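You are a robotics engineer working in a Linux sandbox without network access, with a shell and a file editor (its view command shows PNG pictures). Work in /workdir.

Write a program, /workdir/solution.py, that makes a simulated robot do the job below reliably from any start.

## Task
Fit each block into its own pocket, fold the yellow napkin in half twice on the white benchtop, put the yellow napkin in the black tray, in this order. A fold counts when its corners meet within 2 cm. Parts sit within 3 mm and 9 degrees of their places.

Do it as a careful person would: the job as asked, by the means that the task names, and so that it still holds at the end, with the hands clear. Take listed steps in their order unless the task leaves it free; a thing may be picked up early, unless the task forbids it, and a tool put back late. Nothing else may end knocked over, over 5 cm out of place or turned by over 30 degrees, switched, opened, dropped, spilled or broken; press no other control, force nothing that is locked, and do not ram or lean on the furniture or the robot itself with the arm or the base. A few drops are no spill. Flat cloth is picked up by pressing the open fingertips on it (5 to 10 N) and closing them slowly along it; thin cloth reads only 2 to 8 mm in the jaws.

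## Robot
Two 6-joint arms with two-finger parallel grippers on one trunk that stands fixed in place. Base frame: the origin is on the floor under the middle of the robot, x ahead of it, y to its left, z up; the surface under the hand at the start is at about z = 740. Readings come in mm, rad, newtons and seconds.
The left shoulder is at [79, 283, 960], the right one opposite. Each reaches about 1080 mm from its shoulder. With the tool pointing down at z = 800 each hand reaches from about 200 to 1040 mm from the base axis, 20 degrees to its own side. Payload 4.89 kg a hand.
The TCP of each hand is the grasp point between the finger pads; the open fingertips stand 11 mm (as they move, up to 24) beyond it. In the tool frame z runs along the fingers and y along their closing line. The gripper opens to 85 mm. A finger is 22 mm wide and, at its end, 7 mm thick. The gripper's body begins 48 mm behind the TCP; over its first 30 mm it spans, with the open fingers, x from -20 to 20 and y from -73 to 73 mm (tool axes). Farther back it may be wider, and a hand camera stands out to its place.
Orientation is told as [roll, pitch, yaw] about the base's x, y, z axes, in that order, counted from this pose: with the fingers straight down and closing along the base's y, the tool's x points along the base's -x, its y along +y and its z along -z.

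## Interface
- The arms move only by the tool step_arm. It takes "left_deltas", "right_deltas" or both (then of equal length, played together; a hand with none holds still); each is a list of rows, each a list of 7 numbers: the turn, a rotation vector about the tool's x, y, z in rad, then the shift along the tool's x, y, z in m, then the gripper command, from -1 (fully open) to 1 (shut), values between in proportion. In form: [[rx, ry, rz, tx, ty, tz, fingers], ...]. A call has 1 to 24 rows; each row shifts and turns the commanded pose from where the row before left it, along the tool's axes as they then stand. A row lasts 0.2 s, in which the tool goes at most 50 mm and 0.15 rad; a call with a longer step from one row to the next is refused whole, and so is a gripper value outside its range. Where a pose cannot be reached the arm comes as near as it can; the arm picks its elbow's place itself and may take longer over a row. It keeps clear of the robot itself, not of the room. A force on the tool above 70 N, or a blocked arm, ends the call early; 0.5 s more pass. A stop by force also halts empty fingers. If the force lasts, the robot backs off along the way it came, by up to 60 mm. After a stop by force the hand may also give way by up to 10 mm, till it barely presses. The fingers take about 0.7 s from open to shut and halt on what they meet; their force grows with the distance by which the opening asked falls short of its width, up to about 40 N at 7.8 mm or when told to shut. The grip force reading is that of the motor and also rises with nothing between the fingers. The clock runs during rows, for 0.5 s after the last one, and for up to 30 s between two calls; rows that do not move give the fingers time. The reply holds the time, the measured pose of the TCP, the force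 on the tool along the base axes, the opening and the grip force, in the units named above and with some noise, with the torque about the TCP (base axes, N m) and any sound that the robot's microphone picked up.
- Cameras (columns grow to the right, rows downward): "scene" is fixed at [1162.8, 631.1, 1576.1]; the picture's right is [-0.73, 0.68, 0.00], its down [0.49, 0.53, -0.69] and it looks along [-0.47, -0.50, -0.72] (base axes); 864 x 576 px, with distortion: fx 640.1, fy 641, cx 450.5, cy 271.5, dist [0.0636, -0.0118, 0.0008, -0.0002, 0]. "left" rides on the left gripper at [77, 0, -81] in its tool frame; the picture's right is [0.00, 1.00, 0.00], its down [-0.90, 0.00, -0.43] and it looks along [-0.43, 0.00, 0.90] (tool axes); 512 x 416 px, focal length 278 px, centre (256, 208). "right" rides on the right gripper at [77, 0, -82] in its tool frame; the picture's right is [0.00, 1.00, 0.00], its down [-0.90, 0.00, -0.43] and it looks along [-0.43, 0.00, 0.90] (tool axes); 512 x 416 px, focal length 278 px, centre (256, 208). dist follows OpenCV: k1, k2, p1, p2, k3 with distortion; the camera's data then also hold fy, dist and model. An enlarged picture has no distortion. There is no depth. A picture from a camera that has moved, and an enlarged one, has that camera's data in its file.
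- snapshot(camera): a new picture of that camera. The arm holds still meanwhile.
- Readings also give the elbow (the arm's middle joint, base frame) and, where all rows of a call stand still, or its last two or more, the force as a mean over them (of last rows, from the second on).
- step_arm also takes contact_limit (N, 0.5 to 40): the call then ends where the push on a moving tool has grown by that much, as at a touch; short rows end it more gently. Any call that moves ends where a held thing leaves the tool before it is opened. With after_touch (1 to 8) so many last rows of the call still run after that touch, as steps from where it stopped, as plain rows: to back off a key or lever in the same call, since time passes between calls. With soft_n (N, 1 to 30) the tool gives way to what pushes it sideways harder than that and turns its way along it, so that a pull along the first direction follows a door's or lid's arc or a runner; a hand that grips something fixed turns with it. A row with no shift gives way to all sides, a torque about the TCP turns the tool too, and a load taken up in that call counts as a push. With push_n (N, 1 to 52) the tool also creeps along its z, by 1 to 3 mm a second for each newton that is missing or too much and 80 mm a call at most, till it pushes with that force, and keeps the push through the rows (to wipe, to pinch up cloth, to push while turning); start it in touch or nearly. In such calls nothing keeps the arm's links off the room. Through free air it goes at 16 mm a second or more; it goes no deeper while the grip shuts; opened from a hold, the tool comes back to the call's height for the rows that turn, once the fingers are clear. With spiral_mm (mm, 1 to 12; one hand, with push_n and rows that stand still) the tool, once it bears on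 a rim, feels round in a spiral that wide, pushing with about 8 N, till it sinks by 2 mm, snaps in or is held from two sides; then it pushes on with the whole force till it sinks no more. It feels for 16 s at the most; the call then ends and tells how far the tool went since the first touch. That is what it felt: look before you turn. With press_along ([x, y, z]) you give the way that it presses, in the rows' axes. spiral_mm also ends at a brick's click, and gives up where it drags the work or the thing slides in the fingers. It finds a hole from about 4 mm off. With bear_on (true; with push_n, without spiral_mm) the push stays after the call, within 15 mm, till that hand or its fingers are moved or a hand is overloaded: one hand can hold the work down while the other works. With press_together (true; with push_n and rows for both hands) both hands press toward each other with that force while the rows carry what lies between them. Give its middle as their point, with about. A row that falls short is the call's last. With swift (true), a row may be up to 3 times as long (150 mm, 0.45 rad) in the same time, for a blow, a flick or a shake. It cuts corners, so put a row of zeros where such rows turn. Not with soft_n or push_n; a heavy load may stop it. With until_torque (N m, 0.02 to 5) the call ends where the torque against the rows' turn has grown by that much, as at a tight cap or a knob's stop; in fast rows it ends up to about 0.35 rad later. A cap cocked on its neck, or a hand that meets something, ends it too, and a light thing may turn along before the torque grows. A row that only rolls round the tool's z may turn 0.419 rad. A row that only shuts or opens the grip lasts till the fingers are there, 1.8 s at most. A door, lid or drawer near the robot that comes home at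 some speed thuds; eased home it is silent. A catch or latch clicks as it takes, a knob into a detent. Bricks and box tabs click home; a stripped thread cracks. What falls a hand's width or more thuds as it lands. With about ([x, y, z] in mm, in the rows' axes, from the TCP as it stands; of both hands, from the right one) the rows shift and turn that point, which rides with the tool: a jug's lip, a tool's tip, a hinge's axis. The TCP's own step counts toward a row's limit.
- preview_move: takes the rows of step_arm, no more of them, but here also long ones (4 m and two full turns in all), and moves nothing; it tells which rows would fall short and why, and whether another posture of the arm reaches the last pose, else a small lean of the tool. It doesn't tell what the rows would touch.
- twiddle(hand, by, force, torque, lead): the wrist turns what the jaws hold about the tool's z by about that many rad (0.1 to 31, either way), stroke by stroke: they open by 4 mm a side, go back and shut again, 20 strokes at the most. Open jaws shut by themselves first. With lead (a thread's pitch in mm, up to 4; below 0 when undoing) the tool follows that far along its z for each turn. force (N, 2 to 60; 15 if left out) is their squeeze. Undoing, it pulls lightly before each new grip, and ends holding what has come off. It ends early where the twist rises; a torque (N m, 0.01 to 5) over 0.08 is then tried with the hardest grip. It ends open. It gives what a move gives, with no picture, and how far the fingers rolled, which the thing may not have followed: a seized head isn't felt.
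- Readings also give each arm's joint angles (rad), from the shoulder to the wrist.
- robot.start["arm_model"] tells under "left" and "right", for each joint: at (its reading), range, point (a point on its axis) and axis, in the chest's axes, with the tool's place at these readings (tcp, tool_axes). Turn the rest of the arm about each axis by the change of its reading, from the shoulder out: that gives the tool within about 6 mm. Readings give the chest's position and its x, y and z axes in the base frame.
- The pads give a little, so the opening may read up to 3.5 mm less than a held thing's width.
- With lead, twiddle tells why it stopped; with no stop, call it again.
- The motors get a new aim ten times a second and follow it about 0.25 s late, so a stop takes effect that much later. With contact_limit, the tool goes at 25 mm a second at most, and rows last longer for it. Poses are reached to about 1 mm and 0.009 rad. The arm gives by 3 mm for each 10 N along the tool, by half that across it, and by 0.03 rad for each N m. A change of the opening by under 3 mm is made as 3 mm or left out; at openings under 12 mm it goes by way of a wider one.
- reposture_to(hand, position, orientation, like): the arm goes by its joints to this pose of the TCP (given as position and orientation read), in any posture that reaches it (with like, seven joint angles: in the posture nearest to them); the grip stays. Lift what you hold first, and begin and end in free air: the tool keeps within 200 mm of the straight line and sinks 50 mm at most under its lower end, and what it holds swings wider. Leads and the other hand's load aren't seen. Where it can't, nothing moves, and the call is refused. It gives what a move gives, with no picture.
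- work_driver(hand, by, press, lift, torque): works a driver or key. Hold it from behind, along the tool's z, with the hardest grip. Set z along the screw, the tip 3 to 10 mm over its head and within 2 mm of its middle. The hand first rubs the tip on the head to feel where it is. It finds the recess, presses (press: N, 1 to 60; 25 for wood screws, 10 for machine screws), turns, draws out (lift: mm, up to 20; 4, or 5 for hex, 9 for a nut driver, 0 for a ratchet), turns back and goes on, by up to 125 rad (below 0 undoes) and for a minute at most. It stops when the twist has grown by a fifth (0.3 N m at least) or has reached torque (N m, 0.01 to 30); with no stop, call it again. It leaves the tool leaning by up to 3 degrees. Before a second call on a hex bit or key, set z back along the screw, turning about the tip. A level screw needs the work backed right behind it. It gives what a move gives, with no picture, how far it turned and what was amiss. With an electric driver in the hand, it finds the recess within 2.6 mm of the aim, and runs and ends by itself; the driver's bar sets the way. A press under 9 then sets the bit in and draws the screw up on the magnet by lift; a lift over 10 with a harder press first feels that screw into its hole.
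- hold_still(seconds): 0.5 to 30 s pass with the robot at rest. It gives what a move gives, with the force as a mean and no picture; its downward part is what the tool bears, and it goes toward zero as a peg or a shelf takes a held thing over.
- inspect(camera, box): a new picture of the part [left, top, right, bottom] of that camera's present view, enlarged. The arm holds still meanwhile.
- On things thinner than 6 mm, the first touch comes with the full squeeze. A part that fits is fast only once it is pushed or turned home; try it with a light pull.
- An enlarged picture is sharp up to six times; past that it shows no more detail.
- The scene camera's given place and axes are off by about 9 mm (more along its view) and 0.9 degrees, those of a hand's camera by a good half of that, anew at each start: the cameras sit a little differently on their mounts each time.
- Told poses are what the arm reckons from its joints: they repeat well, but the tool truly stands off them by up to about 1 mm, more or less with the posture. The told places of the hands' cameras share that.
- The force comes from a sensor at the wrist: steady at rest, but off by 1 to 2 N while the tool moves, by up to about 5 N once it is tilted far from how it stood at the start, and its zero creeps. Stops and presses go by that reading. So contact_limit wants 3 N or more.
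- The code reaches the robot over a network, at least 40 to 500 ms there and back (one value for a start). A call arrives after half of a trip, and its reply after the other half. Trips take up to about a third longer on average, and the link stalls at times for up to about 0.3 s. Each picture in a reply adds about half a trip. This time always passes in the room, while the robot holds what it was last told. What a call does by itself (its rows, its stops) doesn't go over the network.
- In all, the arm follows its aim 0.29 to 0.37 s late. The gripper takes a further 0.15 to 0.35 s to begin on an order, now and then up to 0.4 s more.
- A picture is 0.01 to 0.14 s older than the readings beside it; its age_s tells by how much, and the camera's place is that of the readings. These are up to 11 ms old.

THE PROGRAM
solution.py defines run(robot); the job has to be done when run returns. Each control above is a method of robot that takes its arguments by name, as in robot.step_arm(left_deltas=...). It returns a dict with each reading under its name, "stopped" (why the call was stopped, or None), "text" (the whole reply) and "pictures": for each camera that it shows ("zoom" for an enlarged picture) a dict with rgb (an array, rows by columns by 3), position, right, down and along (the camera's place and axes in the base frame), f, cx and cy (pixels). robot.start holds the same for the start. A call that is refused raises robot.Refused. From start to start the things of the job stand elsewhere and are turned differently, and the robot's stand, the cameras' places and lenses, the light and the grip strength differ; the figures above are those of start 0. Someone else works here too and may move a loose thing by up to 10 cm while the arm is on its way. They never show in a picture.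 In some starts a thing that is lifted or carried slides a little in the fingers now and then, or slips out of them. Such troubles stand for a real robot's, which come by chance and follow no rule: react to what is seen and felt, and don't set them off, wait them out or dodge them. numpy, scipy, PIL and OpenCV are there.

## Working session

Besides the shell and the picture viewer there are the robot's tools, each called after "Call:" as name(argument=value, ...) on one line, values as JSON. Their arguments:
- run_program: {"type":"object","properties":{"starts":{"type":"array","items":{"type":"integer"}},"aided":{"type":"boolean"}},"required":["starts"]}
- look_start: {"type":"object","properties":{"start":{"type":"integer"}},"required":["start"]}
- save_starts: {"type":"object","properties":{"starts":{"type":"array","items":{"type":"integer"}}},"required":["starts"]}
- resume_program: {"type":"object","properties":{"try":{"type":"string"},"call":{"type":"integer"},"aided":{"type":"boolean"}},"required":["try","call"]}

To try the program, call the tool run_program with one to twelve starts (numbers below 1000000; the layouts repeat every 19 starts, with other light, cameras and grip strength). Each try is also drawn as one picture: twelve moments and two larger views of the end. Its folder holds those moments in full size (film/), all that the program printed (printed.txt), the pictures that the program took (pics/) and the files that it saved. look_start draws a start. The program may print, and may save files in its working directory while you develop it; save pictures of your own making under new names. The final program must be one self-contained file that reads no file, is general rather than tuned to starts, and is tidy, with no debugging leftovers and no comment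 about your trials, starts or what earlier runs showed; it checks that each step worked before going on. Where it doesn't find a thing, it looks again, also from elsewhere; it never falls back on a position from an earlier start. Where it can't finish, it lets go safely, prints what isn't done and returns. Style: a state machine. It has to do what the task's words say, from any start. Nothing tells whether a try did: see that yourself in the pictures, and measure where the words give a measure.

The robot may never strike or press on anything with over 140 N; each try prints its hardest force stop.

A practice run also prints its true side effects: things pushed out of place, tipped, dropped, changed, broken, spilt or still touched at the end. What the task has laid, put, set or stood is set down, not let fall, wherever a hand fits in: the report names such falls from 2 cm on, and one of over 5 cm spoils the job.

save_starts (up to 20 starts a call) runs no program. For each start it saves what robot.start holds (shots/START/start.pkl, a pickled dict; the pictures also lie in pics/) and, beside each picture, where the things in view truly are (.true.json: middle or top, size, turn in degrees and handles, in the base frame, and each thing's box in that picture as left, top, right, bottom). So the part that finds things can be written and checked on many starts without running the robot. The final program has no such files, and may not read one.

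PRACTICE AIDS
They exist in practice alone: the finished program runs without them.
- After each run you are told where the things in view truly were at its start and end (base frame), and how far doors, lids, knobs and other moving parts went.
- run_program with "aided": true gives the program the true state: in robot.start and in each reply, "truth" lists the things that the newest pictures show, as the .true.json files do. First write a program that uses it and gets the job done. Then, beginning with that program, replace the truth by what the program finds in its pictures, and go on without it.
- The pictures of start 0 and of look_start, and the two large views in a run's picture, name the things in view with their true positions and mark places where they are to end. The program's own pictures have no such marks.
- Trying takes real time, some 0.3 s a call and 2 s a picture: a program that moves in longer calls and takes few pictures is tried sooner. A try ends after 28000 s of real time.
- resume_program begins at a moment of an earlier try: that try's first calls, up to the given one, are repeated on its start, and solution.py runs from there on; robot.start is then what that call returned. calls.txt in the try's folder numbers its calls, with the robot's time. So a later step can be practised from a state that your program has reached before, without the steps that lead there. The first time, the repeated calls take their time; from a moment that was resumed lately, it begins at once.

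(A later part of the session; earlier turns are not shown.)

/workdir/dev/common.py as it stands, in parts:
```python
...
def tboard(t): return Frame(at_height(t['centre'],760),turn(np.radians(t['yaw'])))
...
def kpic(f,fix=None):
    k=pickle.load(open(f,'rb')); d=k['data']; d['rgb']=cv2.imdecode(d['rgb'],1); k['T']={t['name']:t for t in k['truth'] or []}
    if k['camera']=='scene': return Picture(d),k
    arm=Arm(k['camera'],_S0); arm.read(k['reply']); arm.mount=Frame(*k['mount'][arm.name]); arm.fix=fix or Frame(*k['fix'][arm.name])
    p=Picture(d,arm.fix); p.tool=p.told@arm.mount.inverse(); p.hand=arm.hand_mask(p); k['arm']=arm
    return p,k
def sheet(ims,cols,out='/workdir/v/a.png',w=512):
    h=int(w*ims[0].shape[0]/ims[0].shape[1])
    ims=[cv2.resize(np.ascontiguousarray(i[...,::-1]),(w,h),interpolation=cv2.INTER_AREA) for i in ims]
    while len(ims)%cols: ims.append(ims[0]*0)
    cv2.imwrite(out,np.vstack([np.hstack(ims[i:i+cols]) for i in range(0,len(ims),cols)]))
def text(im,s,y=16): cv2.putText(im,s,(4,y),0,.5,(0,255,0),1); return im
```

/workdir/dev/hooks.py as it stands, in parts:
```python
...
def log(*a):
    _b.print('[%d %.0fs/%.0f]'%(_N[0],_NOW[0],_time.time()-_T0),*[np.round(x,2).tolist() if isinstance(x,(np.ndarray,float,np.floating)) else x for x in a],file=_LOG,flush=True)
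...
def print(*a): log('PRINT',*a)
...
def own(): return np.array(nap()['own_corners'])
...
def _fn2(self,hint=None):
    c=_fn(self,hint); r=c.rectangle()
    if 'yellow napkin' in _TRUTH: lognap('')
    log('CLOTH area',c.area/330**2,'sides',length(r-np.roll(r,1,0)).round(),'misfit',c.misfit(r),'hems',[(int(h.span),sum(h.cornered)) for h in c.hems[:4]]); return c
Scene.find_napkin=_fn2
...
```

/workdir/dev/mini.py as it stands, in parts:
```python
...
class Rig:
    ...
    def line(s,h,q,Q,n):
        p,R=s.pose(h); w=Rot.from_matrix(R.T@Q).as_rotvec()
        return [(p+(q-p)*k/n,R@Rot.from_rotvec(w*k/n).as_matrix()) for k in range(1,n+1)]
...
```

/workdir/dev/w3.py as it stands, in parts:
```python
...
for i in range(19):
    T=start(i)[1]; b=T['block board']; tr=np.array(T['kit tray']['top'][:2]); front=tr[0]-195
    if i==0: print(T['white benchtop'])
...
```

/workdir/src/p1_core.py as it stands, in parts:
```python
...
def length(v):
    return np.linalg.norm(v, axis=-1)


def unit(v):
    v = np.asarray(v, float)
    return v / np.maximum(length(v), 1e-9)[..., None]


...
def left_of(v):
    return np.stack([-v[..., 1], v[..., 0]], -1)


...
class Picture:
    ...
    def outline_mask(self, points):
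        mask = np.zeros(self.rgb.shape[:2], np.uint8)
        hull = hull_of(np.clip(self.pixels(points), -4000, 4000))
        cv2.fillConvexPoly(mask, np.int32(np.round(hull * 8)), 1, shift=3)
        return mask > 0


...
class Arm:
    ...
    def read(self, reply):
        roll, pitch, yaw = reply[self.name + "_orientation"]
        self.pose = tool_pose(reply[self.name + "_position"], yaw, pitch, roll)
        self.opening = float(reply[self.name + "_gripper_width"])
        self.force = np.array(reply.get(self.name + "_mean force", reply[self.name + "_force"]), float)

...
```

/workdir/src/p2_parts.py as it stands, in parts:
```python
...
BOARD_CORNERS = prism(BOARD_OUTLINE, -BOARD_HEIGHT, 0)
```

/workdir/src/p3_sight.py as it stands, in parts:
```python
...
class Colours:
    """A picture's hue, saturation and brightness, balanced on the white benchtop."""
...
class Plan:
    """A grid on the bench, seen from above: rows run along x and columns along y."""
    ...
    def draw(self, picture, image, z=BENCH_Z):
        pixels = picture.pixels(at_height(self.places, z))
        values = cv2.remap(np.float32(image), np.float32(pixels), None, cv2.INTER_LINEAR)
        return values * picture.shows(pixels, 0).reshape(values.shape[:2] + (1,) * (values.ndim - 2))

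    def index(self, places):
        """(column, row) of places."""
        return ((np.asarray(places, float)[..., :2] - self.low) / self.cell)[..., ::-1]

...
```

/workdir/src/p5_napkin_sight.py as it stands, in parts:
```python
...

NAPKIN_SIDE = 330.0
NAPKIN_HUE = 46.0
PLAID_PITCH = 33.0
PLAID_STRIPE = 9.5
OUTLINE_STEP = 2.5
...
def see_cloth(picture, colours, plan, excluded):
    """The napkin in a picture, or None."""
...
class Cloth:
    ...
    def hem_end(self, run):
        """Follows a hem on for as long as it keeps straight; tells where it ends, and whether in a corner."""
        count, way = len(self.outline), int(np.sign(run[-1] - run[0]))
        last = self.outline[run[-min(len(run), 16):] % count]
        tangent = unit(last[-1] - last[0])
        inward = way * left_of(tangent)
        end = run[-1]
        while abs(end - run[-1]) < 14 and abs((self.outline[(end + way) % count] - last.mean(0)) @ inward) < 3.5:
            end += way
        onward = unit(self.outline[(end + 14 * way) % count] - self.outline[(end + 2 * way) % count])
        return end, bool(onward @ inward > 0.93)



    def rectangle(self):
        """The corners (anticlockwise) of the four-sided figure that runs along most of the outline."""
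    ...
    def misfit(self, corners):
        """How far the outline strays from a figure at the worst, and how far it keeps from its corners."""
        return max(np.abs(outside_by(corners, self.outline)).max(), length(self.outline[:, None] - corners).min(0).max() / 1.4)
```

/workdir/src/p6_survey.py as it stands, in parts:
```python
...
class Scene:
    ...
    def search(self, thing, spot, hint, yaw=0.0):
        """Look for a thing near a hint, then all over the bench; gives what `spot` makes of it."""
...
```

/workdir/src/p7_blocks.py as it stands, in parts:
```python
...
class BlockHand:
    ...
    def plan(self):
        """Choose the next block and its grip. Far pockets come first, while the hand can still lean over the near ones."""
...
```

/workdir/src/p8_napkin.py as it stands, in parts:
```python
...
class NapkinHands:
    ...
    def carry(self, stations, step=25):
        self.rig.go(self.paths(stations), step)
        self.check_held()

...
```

```bash
cd /workdir && grep -n "class Plan" -A42 src/p3_sight.py; grep -n "def hand_room" -A22 src/p4_grips.py; grep "pic left" runs/009_start15/log.txt | tail -3
```

```text
221:class Plan:
222-    """A grid on the bench, seen from above: rows run along x and columns along y."""
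223-
224-    def __init__(self, low, high, cell):
225-        self.low, self.cell = np.array(low, float), cell
226-        self.places = np.stack(np.meshgrid(*(np.arange(a, b, cell) for a, b in zip(low, high)), indexing="ij"), -1)
227-
228-    def draw(self, picture, image, z=BENCH_Z):
229-        pixels = picture.pixels(at_height(self.places, z))
230-        values = cv2.remap(np.float32(image), np.float32(pixels), None, cv2.INTER_LINEAR)
231-        return values * picture.shows(pixels, 0).reshape(values.shape[:2] + (1,) * (values.ndim - 2))
232-
233-    def index(self, places):
234-        """(column, row) of places."""
235-        return ((np.asarray(places, float)[..., :2] - self.low) / self.cell)[..., ::-1]
236-
237-    def place(self, indices):
238-        return self.low + self.cell * np.asarray(indices, float)[..., ::-1]
239-
240-    def read(self, values, places):
241-        return sample(np.float32(values), self.index(places))
242-
243-    def fill(self, polygon):
244-        mask = np.zeros(self.places.shape[:2], np.uint8)
245-        return cv2.fillPoly(mask, [np.int32(np.round(self.index(polygon) * 8))], 1, shift=3) > 0
246-
247-    def room(self, free):
248-        """Each cell's distance from the nearest one that is not free."""
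249-        return cv2.distanceTransform(np.pad(np.uint8(free), 1), cv2.DIST_L2, 5)[1:-1, 1:-1] * self.cell
250-
251-
252-WORKSPACE = Plan((150, -750), (1200, 750), 4.0)
253-
254-
255-def spot_board(picture, colours):
256-    """The board's rough frame, from the grid of its nine colours in wood; None if it isn't in view."""
257-    top = BENCH_Z + BOARD_HEIGHT
258-
259-    def layer(mask, blur):
260-        return np.pad(cv2.GaussianBlur(WORKSPACE.draw(picture, mask, top), (0, 0), blur), 32)
261-
262-    wood = layer(colours.wood(), 1.0)
263-    radius = 30 * picture.scale_at(picture.on_level(picture.size / 2, top))
22:def hand_room(pose, opening, points, solid=False):
23-    """The least distance of the hand from the benchtop and from some points; `solid` counts the gap
24-    between the fingers as part of the hand."""
25-    boxes = hand_boxes(opening) + solid * [((-11, 11), (-opening / 2, opening / 2), (-45, tip_reach(opening)))]
26-    boxes = np.sort(np.array(boxes, float), axis=2)
27-    middle, half = boxes.mean(2), (boxes[..., 1] - boxes[..., 0]) / 2
28-    room = (pose.carry(middle)[:, 2] - half @ np.abs(pose.R[2])).min() - BENCH_Z
29-    near = points[length(points - pose.p) < 190]
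30-    if len(near):
31-        beyond = np.abs(pose.local(near)[:, None] - middle) - half
32-        room = min(room, (length(np.maximum(beyond, 0)) + np.minimum(beyond.max(2), 0)).min())
33-    return room
34-
35-
36-def jaws_on(shape, line):
37-    """The point midway between the jaws, and their opening, when they close on a block along a line."""
38-    across = shape.section @ towards(line)
39-    along = shape.section @ left_of(towards(line))
40-    touching = along[(across > across.max() - 0.5) | (across < across.min() + 0.5)]
41-    middle = towards(line) * (across.max() + across.min()) + left_of(towards(line)) * (touching.max() + touching.min())
42-    return middle / 2, float(np.ptp(across))
43-
44-
[63 492s/676]   pic left look_at_napkin
[65 494s/678]   pic left look_at_napkin
[66 494s/679]   pic left look_at_napkin
```

```bash
cd /workdir && python3 - <<'E'
s=open('src/p5_napkin_sight.py').read()
s=s.replace('''        return end, bool(onward @ inward > 0.93)



''','''        return end, bool(onward @ inward > 0.93)

''')
s+='''
    def rim(self, point, way):
        """Where a ray from a point on the cloth leaves it."""
        ray = point + np.arange(0, 1.5 * NAPKIN_SIDE, 0.5)[:, None] * way
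        return ray[(self.plan.read(self.mask, ray) > 0.5).argmin()]

    def thread(self, point, way):
        """Places on a line from rim to rim, and the length of cloth up to each, counted from the middle of a pale stripe."""
        start = self.rim(point, -way)
        run = np.arange(0, max(length(self.rim(point, way) - start), 2.0))
        places = start + run[:, None] * way
        band = np.linspace(-0.5, 0.5, 12, endpoint=False)[:, None] * PLAID_PITCH * left_of(way)
        profile = self.plan.read(self.yellow, places[:, None] + band).mean(1)
        wave = (ndimage.uniform_filter1d(profile, int(PLAID_PITCH)) - profile) * np.exp(-2j * np.pi * run / PLAID_PITCH)
        wave = ndimage.gaussian_filter1d(wave * ((run > 10) & (run < run[-1] - 10)), 16, mode="constant")
        return places, run + PLAID_PITCH * np.unwrap(np.angle(wave)) / (2 * np.pi)


class Weave:
    """Parallel lines across the napkin's top layer, with the length of cloth from the hem at their
    start to each of their places, as the plaid tells it. Of two opposite hems one is pale."""

    def __init__(self, cloth, points, way, pale_first=None):
        self.places, counts = zip(*(cloth.thread(point, way) for point in points))
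        readings = []
        for pale in (True, False) if pale_first is None else (pale_first,):
            lengths = [count + (0.5 if pale else -0.5) * PLAID_STRIPE for count in counts]
            lengths = [own - PLAID_PITCH * np.floor((own[0] + 16) / PLAID_PITCH) for own in lengths]
            lacks = np.array([(own[0], NAPKIN_SIDE - own[-1]) for own in lengths])
            readings.append(((np.minimum(lacks, 0) ** 2).sum() + np.abs(lacks).clip(0, 6).sum(), pale, lengths, lacks))
        _, self.pale_first, self.lengths, self.lacks = min(readings, key=lambda reading: reading[0])

    def place(self, line, cloth_length):
        return self.places[line][np.abs(self.lengths[line] - cloth_length).argmin()]


class Sheet:
    """The napkin as a four-sided figure. Weave k runs along side k, and its lines go from there to the opposite side."""

    def __init__(self, cloth):
        self.cloth = cloth
        self.corners = cloth.rectangle()
        self.sides = np.roll(self.corners, -1, 0) - self.corners
        self.misfit = cloth.misfit(self.corners)

    def way(self, side):
        return unit(self.sides[side] - self.sides[side - 2])

    def weave(self, side, lines, pale_first=None):
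        first, last = (self.corners[k] + self.sides[k] / 2 for k in (side, side - 2))
        inset = 24 * unit(last - first)
        return Weave(self.cloth, np.linspace(first + inset, last - inset, lines), self.way(side), pale_first)
'''
open('src/p5_napkin_sight.py','w').write(s)
E
cat > dev/y1.py <<'E'
exec(open('dev/common.py').read())
np.set_printoptions(precision=1,suppress=True,linewidth=200)
def cl(f):
    p,k=kpic(f); O=np.array(k['T']['yellow napkin']['own_corners']); c=Colours(p,k['tint']); m=O[:,:2].mean(0)
    return see_cloth(p,c,Plan(m-260,m+260,1.25),np.zeros(p.rgb.shape[:2],bool)),O
if __name__=='__main__':
  for f in sys.argv[1:]:
    c,O=cl(f); S=Sheet(c); print(np.int32(O).tolist(),S.corners.round().tolist(),S.misfit)
    for k in (0,1):
        w=S.weave(k,5); print(k,S.way(k),w.pale_first,w.lacks.T.round(),[w.place(l,165).round(1).tolist() for l in (0,4)])
E
python3 dev/y1.py runs/009_start15/k/066.pkl runs/021_start15/k/009.pkl runs/011_start15/k/025.pkl
```

```text
[[915, -20, 744], [596, -30, 759], [598, -357, 756], [917, -350, 741]] [[593.0, -32.0], [593.0, -359.0], [675.0, -358.0], [990.0, -7.0]] 173.28339286633002
0 [-0.4 -0.9] True [[  3.  -2.   1.   2.  -3.]
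 [111.  17.  -1.  -2.  -1.]] [[616.3, -195.0], [805.7, -189.0]]
1 [1.  0.1] False [[14.  2.  0.  4. 15.]
 [ 5.  4.  4.  4.  2.]] [[750.7, -330.8], [750.7, -42.7]]
[[769, 3, 748], [762, 12, 751], [795, -313, 741], [767, -326, 741]] [[605.0, 3.0], [625.0, -334.0], [796.0, -325.0], [766.0, 15.0]] 10.947741203228759
0 [ 0.1 -1. ] True [[  3.  -2.  -6. -11. -12.]
 [ -3.  -2.  -2.  -1.   4.]] [[638.9, -164.6], [757.5, -160.8]]
1 [1.  0.1] False [[ 17.  16.  10.  -0.  -1.]
 [141. 143. 153. 162. 168.]] [[771.4, -301.4], [771.8, -9.3]]
[[798, -15, 746], [783, -36, 741], [799, -352, 741], [799, -348, 742]] [[634.0, -352.0], [799.0, -354.0], [800.0, -18.0], [637.0, -17.0]] 5.348350867811834
0 [ 1. -0.] True [[  7.   7.   7.   7.   7.]
 [159. 160. 160. 159. 159.]] [[794.0, -329.8], [794.8, -42.5]]
1 [0. 1.] False [[-5. -5. -5. -4. -3.]
 [ 4.  4.  4.  4.  4.]] [[775.8, -181.0], [659.5, -185.8]]
```

```bash
cd /workdir && cat > dev/y1.py <<'E'
exec(open('dev/common.py').read())
np.set_printoptions(precision=1,suppress=True,linewidth=200)
def cl(f):
    p,k=kpic(f); O=np.array(k['T']['yellow napkin']['own_corners']); c=Colours(p,k['tint']); m=(O[:,:2].max(0)+O[:,:2].min(0))/2
    ex=np.zeros(p.rgb.shape[:2],bool)
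    if 'block board' in k['T']: ex=p.outline_mask(tboard(k['T']['block board']).carry(np.vstack([BOARD_CORNERS*1.02,BOARD_CORNERS*0.95+(0,0,20)])))
    plan=Plan(m-200,m+200,1.25)
    return see_cloth(p,c,plan,ex),O,plan.draw(p,p.rgb)
if __name__=='__main__':
  ims=[]
  for f in sys.argv[1:]:
    c,O,rgb=cl(f); S=Sheet(c); print(np.int32(O).tolist(),S.corners.round().tolist(),S.misfit)
    im=cv2.resize(np.uint8(rgb),None,fx=2,fy=2)
    for k in (0,1):
        w=S.weave(k,5); print(k,S.way(k),w.pale_first,w.lacks.T.round(),[w.place(l,165).round(1).tolist() for l in (0,4)])
        for l in range(5):
            for m in np.arange(0,331,33): cv2.circle(im,tuple(np.int32(c.plan.index(w.place(l,m))*2+0.5).tolist()),2,(255,0,0) if k else (0,0,255),-1)
    for o in O: cv2.circle(im,tuple(np.int32(c.plan.index(o)*2+.5).tolist()),4,(0,160,0),1)
    ims.append(im)
  sheet(ims,min(3,len(ims)),w=600)
E
python3 dev/y1.py runs/009_start15/k/066.pkl runs/021_start15/k/009.pkl runs/011_start15/k/025.pkl
```

```text
[[915, -20, 744], [596, -30, 759], [598, -357, 756], [917, -350, 741]] [[593.0, -28.0], [592.0, -360.0], [916.0, -349.0], [916.0, -22.0]] 7.003329903759891
0 [-0. -1.] True [[ 4.  3.  4.  4.  4.]
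 [-1. -2. -1. -2. -1.]] [[616.6, -194.7], [892.4, -184.6]]
1 [1. 0.] False [[13.  2. -0.  3. 15.]
 [ 5.  4.  4.  4.  4.]] [[750.7, -330.3], [750.8, -49.2]]
[[769, 3, 748], [762, 12, 751], [795, -313, 741], [767, -326, 741]] [[606.0, 3.0], [624.0, -334.0], [796.0, -324.0], [766.0, 15.0]] 10.800393530788256
0 [ 0.1 -1. ] True [[  4.  -1.  -6. -11. -13.]
 [ -3.  -2.  -2.  -1.   5.]] [[638.7, -164.0], [757.5, -160.7]]
1 [1.  0.1] False [[ 17.  16.   9.  -0.  -1.]
 [142. 143. 152. 162. 169.]] [[771.5, -301.2], [771.1, -9.3]]
[[798, -15, 746], [783, -36, 741], [799, -352, 741], [799, -348, 742]] [[634.0, -351.0], [800.0, -354.0], [800.0, -19.0], [637.0, -17.0]] 5.285056342360213
0 [ 1. -0.] True [[  7.   8.   7.   7.   7.]
 [159. 160. 160. 159. 159.]] [[793.6, -330.0], [794.9, -43.3]]
1 [0. 1.] False [[-5. -5. -4. -4. -3.]
 [ 4.  4.  4.  4.  4.]] [[775.9, -181.4], [659.6, -186.2]]
```

View /workdir/v/a.png

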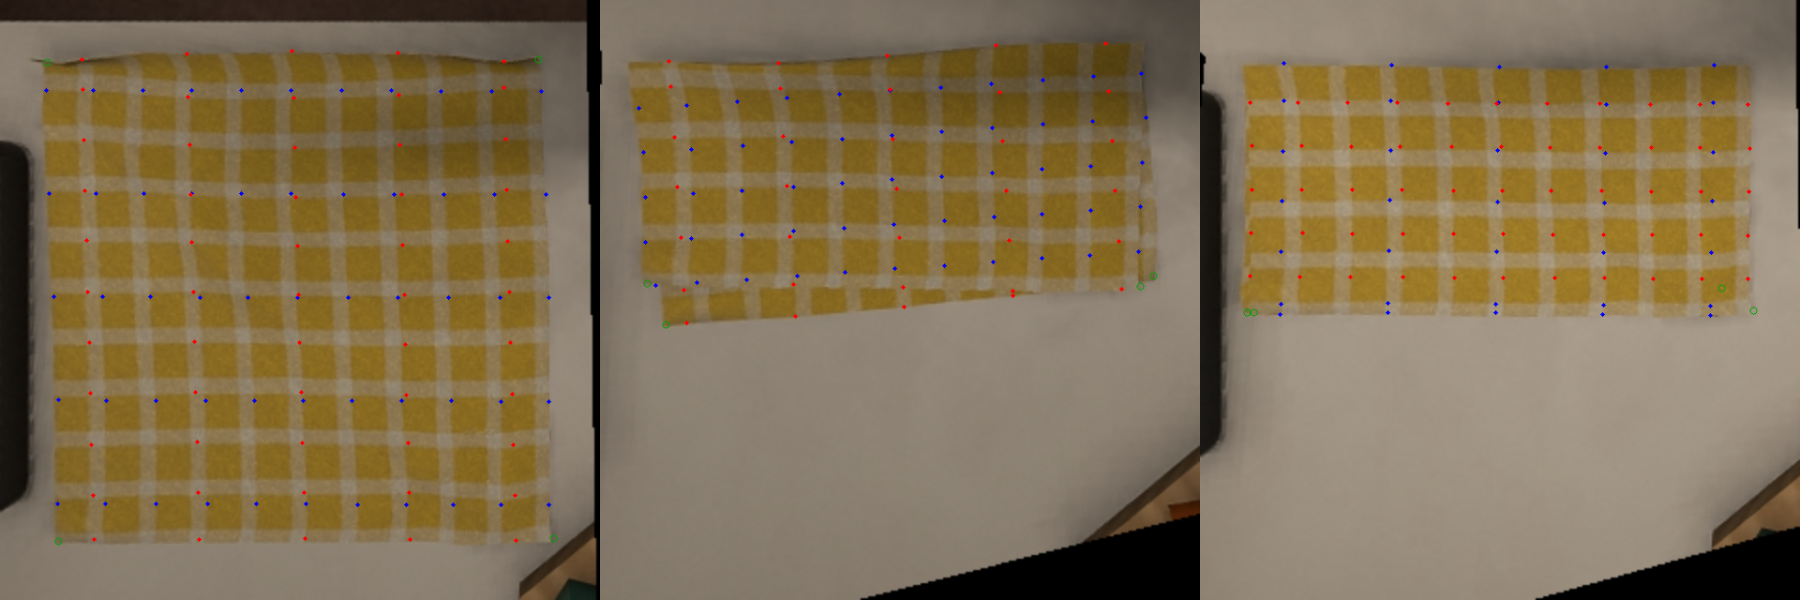

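```bash
cd /workdir && cat > dev/y2.py <<'E'
exec(open('dev/common.py').read())
ims=[]
for f,idx in (('runs/009_start15/k/066.pkl',(0,3)),('runs/021_start15/k/009.pkl',(2,3)),('runs/011_start15/k/025.pkl',(0,2)),('runs/020_start15/k/021.pkl',(0,3))):
    p,k=kpic(f); O=np.array(k['T']['yellow napkin']['own_corners'])
    for i in idx:
        plan=Plan(O[i,:2]-50,O[i,:2]+50,0.25); im=plan.draw(p,p.rgb,O[i,2]); im=np.uint8(np.clip(im*230/np.percentile(im,99),0,255))
        for o in O: cv2.circle(im,tuple(np.int32(plan.index(o)).tolist()),4,(0,160,0),1)
        for t in range(0,400,40): cv2.line(im,(t,0),(t,8),(255,0,0)); cv2.line(im,(0,t),(8,t),(255,0,0))
        ims.append(text(im,f[5:8]+' c%d'%i,30))
sheet(ims,4,w=400)
E
python3 dev/y2.py
```

```text
(no output)
```

View /workdir/v/a.png

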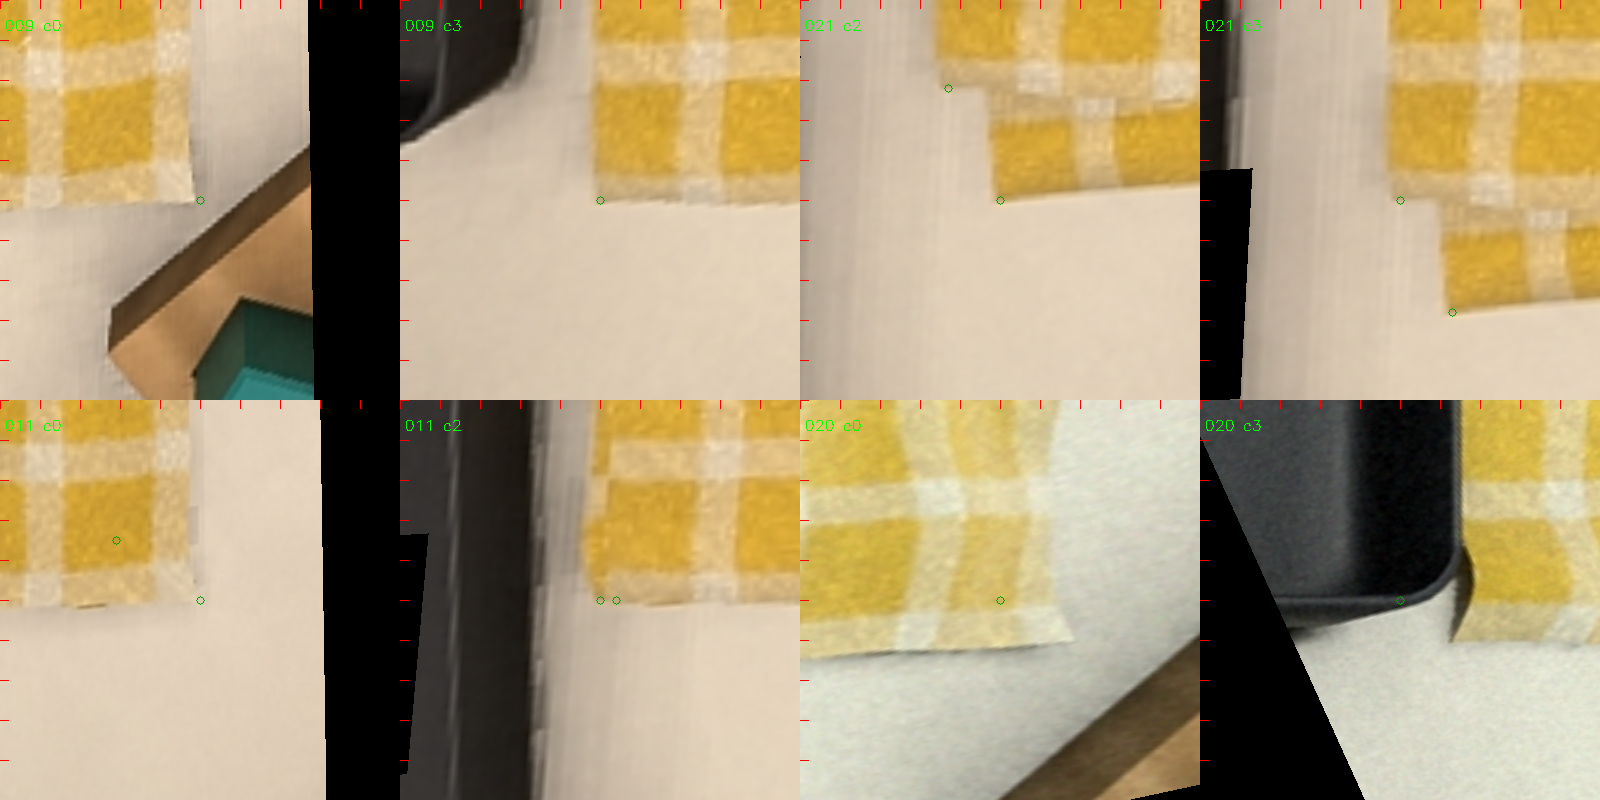

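```bash
cd /workdir && cat > dev/y3.py <<'E'
exec(open('dev/y1.py').read().split("if __name__")[0])
np.set_printoptions(precision=2)
for f in sys.argv[1:]:
    c,O,rgb=cl(f); S=Sheet(c)
    for k in range(4):
        m=S.corners[k]+S.sides[k]/2; u=unit(S.sides[k]); out=-left_of(u); e=c.rim(m-30*out,out)
        d=np.arange(-14,9,2.); g=e+d[:,None,None]*out+np.linspace(-16,16,12)[:,None]*u
        print(k,out.round(),c.plan.read(c.yellow,g).mean(1))
E
python3 dev/y3.py runs/009_start15/k/066.pkl runs/021_start15/k/009.pkl; grep -n "class Colours" -A32 src/p3_sight.py
```

```text
0 [-1.  0.] [0.48 0.48 0.47 0.47 0.46 0.45 0.33 0.1  0.01 0.   0.   0.  ]
1 [ 0. -1.] [0.44 0.44 0.44 0.44 0.44 0.42 0.31 0.15 0.03 0.   0.   0.  ]
2 [ 1. -0.] [0.45 0.44 0.39 0.24 0.16 0.14 0.12 0.06 0.01 0.   0.   0.  ]
3 [-0.  1.] [0.47 0.44 0.28 0.16 0.14 0.14 0.13 0.04 0.   0.   0.   0.  ]
0 [-1. -0.] [0.3  0.43 0.47 0.48 0.47 0.44 0.36 0.16 0.02 0.   0.   0.  ]
1 [ 0. -1.] [0.45 0.45 0.45 0.44 0.43 0.37 0.21 0.07 0.01 0.   0.   0.  ]
2 [1. 0.] [0.26 0.38 0.46 0.48 0.47 0.44 0.28 0.07 0.   0.   0.   0.  ]
3 [-0.  1.] [0.15 0.14 0.15 0.16 0.16 0.15 0.14 0.05 0.   0.   0.   0.  ]
34:class Colours:
35-    """A picture's hue, saturation and brightness, balanced on the white benchtop."""
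36-
37-    def __init__(self, picture, tint):
38-        smooth = cv2.GaussianBlur(np.float32(picture.rgb), (0, 0), 0.9)
39-        rgb = smooth / np.float32(tint) + 1.5
40-        plain = (hue_and_saturation(rgb)[1] < 0.1) & (rgb.min(2) > 0.6 * np.percentile(rgb.min(2), 97))
41-        if plain.mean() > 0.15:
42-            own = np.median(rgb[plain], 0)
43-            rgb = rgb / (own / own.mean())
44-        self.hue, self.saturation = hue_and_saturation(rgb)
45-        self.bright = np.float32(rgb.mean(2))
46-        self.free = ~picture.hand
47-
48-    def near(self, hue, spread, least):
49-        return (np.abs((self.hue - hue + 180) % 360 - 180) < spread) & (self.saturation > least) & self.free
50-
51-    def wood(self):
52-        return self.near(31, 11, 0.17) & (self.saturation < 0.47)
53-
54-    def bench(self):
55-        return (self.saturation < 0.13) & (self.bright > 0.3 * np.percentile(self.bright, 95)) & self.free
56-
57-    def darker(self, ratio, radius):
58-        """Grey pixels darker than their surroundings."""
59-        size = 2 * int(radius) + 1
60-        around = cv2.morphologyEx(self.bright, cv2.MORPH_CLOSE, np.ones((size, size), np.uint8))
61-        return (self.bright < ratio * around) & (self.saturation < 0.16) & self.free
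62-
63-    def of_block(self, shape, radius, leniency=2):
64-        """Pixels of a block's colour, judged strictly (0) to leniently (2)."""
65-        if shape.colour is None:
66-            return self.darker((0.3, 0.48, 0.68)[leniency], radius)
```

```bash
cd /workdir && python3 - <<'E'
exec(open('dev/y1.py').read().split("if __name__")[0])
print(start(15)[1]['yellow napkin'])
import re
for f in sorted(glob.glob('runs/*/log.txt')):
    best=[]
    for l in open(f):
        m=re.search(r'NAP.*?(\[\[.*\]\])',l)
        if m:
            O=np.array(json.loads(m.group(1)),float); best+=list(length(O-np.roll(O,1,0)))
    if best and max(best)>325: print(f[5:16],np.round(sorted(set(np.round(best,1)))[-4:],1),end='; ')
print()
for f in ('runs/009_start15/k/066.pkl','runs/011_start15/k/025.pkl'):
    c,O,rgb=cl(f); S=Sheet(c)
    for k in (0,1):
        w=S.weave(k,3)
        for L in w.lengths: print(k,(L-np.arange(len(L)))[::20])
E
```

```text
{'name': 'yellow napkin', 'centre': [818.0, -199.0, 760.0], 'corners': [[744.0, -244.0, 745.0], [857.0, -318.0, 745.0], [930.0, -200.0, 753.0], [789.0, -78.0, 749.0]], 'top_z': 806.0, 'own_corners': [[808.0, -108.0, 741.0], [742.0, -179.0, 741.0], [819.0, -292.0, 741.0], [905.0, -139.0, 741.0]], 'lies_open': 0.27, 'box': [469, 242, 578, 344]}
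006_start10 [227.7 267.2 283.4 330.4]; 006_start12 [282.1 306.1 321.  327.3]; 006_start16 [263.  291.8 308.9 330.1]; 006_start8/ [317.5 321.1 326.5 332.2]; 006_start9/ [300.8 305.3 326.8 334.4]; 009_start15 [319.5 327.  327.5 330. ]; 010_start15 [327.  330.  331.6 332.1]; 011_start15 [327.  329.2 330.  333. ]; 012_start15 [335.7 336.1 337.1 338.4]; 013_start15 [305.  310.  316.4 333. ]; 014_start15 [  4.1  26.3 316.4 333. ]; 015_start15 [282.6 297.  316.4 333. ]; 016_start15 [  4.1  26.3 316.4 333. ]; 017_start15 [  4.1  26.3 316.4 333. ]; 018_start15 [  4.1  26.3 316.4 333. ]; 019_start15 [  4.1  26.3 316.4 333. ]; 020_start15 [327.  327.3 330.  333. ]; 021_start15 [ 11.8  30.9 326.8 329.1]; 
0 [ 3.5  0.7 -0.5 -0.7 -0.6 -0.7 -1.  -1.5 -1.9 -2.1 -2.2 -2.2 -2.3 -2.1 -1.9 -1.6 -0.6]
0 [ 3.6  0.9 -0.2 -0.8 -1.2 -1.7 -2.  -2.4 -3.  -3.2 -3.2 -2.7 -1.9 -1.8 -1.7 -1.5 -0.5]
0 [3.9 1.8 1.5 2.3 3.2 3.8 3.8 3.7 3.5 3.3 3.1 2.8 2.4 1.9 1.3 0.9 1.7]
1 [13.4 13.  12.3 12.  11.6 11.1 10.6 10.1  9.7  9.1  8.5  7.9  7.3  6.9  6.3  6.1  5.4]
1 [-0.   1.2  1.9  1.9  1.9  2.1  2.3  2.6  2.9  3.4  3.8  4.   3.7  3.5  3.2  2.9  1.4]
1 [15.  14.7 14.1 13.7 13.2 12.6 12.2 11.6 11.1 10.5  9.9  9.2  8.5  7.9  7.1  6.7  5.6]
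0 [7.  7.5 7.9 7.4 6.9 6.4 5.8 5.3 3.7]
0 [7.4 8.3 9.3 9.6 9.5 9.2 8.8 8.3 6.8]
0 [7.3 8.2 8.6 8.3 8.  7.6 6.9 6.3 4.5]
1 [ -5.1  -5.2  -5.1  -5.9  -6.6  -7.4  -8.1  -8.6  -9.2  -9.6 -10.  -10.4 -10.5 -10.1  -9.6  -9.1  -9.6]
1 [-4.4 -4.3 -4.  -4.3 -4.8 -5.3 -5.5 -5.6 -5.6 -5.5 -5.4 -5.6 -5.7 -5.7 -5.8 -6.  -7.2]
1 [-3.  -2.7 -2.1 -2.  -2.2 -2.5 -2.7 -2.6 -2.4 -2.6 -3.1 -4.1 -4.8 -5.4 -5.8 -6.2 -7.3]
```

```bash
cd /workdir && sed -i 's/^NAPKIN_SIDE = 330.0/NAPKIN_SIDE = 340.0/; s/^PLAID_PITCH = 33.0/PLAID_PITCH = 34.0/; s/^PLAID_STRIPE = 9.5/PLAID_STRIPE = 10.0/' src/p5_napkin_sight.py && sed -i 's/c.area\/330\*\*2/c.area\/340**2/' dev/hooks.py && sed -i 's/w.place(l,165)/w.place(l,170)/; s/np.arange(0,331,33)/np.arange(0,341,34)/' dev/y1.py && python3 dev/y1.py runs/009_start15/k/066.pkl runs/021_start15/k/009.pkl runs/011_start15/k/025.pkl
```

```text
[[915, -20, 744], [596, -30, 759], [598, -357, 756], [917, -350, 741]] [[593.0, -28.0], [592.0, -360.0], [916.0, -349.0], [916.0, -22.0]] 7.003329903759891
0 [-0. -1.] True [[ 4.  4.  4.  5.  5.]
 [-0. -1. -0. -1. -1.]] [[616.6, -194.7], [892.4, -183.6]]
1 [1. 0.] False [[14.  3.  0.  4. 16.]
 [ 5.  5.  5.  5.  5.]] [[750.7, -330.3], [750.8, -49.2]]
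[[769, 3, 748], [762, 12, 751], [795, -313, 741], [767, -326, 741]] [[606.0, 3.0], [624.0, -334.0], [796.0, -324.0], [766.0, 15.0]] 10.800393530788256
0 [ 0.1 -1. ] True [[  4.  -0.  -5. -11. -12.]
 [ -2.  -1.  -1.  -0.   6.]] [[638.7, -164.0], [757.5, -160.7]]
1 [1.  0.1] False [[ 18.  17.  10.   0.  -1.]
 [147. 148. 158. 168. 174.]] [[771.5, -301.2], [771.1, -9.3]]
[[798, -15, 746], [783, -36, 741], [799, -352, 741], [799, -348, 742]] [[634.0, -351.0], [800.0, -354.0], [800.0, -19.0], [637.0, -17.0]] 5.285056342360213
0 [ 1. -0.] False [[ -2.  -2.  -2.  -2.  -2.]
 [174. 175. 175. 175. 174.]] [[800.6, -330.1], [800.9, -43.4]]
1 [0. 1.] False [[-5. -5. -4. -4. -3.]
 [ 5.  5.  5.  4.  5.]] [[775.9, -180.4], [659.7, -185.2]]
```

```bash
cd /workdir && python3 - <<'E'
s=open('src/p5_napkin_sight.py').read()
s=s.replace('''        wave = ndimage.gaussian_filter1d(wave * ((run > 10) & (run < run[-1] - 10)), 16, mode="constant")
        return places, run + PLAID_PITCH * np.unwrap(np.angle(wave)) / (2 * np.pi)
''','''        phase = np.unwrap(np.angle(ndimage.gaussian_filter1d(wave, 16, mode="constant")))
        trusted = np.clip(run, min(45, run[-1] / 2), max(run[-1] - 45, run[-1] / 2))
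        return places, run + PLAID_PITCH * np.interp(trusted, run, phase) / (2 * np.pi)
''')
open('src/p5_napkin_sight.py','w').write(s)
E
python3 dev/y1.py runs/009_start15/k/066.pkl runs/021_start15/k/009.pkl runs/011_start15/k/025.pkl
```

```text
[[915, -20, 744], [596, -30, 759], [598, -357, 756], [917, -350, 741]] [[593.0, -28.0], [592.0, -360.0], [916.0, -349.0], [916.0, -22.0]] 7.003329903759891
0 [-0. -1.] True [[1. 0. 1. 3. 3.]
 [2. 2. 2. 1. 1.]] [[616.6, -194.7], [892.4, -183.6]]
1 [1. 0.] False [[14.  6.  3.  6. 16.]
 [ 5.  3.  3.  3.  4.]] [[750.7, -330.3], [750.8, -49.2]]
[[769, 3, 748], [762, 12, 751], [795, -313, 741], [767, -326, 741]] [[606.0, 3.0], [624.0, -334.0], [796.0, -324.0], [766.0, 15.0]] 10.800393530788256
0 [ 0.1 -1. ] True [[  2.  -3.  -5. -10. -10.]
 [ -1.   0.   1.   2.   6.]] [[638.7, -164.0], [757.5, -160.7]]
1 [1.  0.1] False [[ 17. -15.  12.   3.   2.]
 [148. 185. 158. 168. 172.]] [[771.5, -301.2], [771.1, -9.3]]
[[798, -15, 746], [783, -36, 741], [799, -352, 741], [799, -348, 742]] [[634.0, -351.0], [800.0, -354.0], [800.0, -19.0], [637.0, -17.0]] 5.285056342360213
0 [ 1. -0.] False [[ -0.   1.   1.   0.   0.]
 [172. 173. 173. 173. 172.]] [[800.6, -330.1], [800.9, -43.4]]
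1 [0. 1.] False [[-4. -5. -3. -3. -1.]
 [ 4.  4.  2.  2.  3.]] [[775.9, -180.4], [659.7, -185.2]]
```

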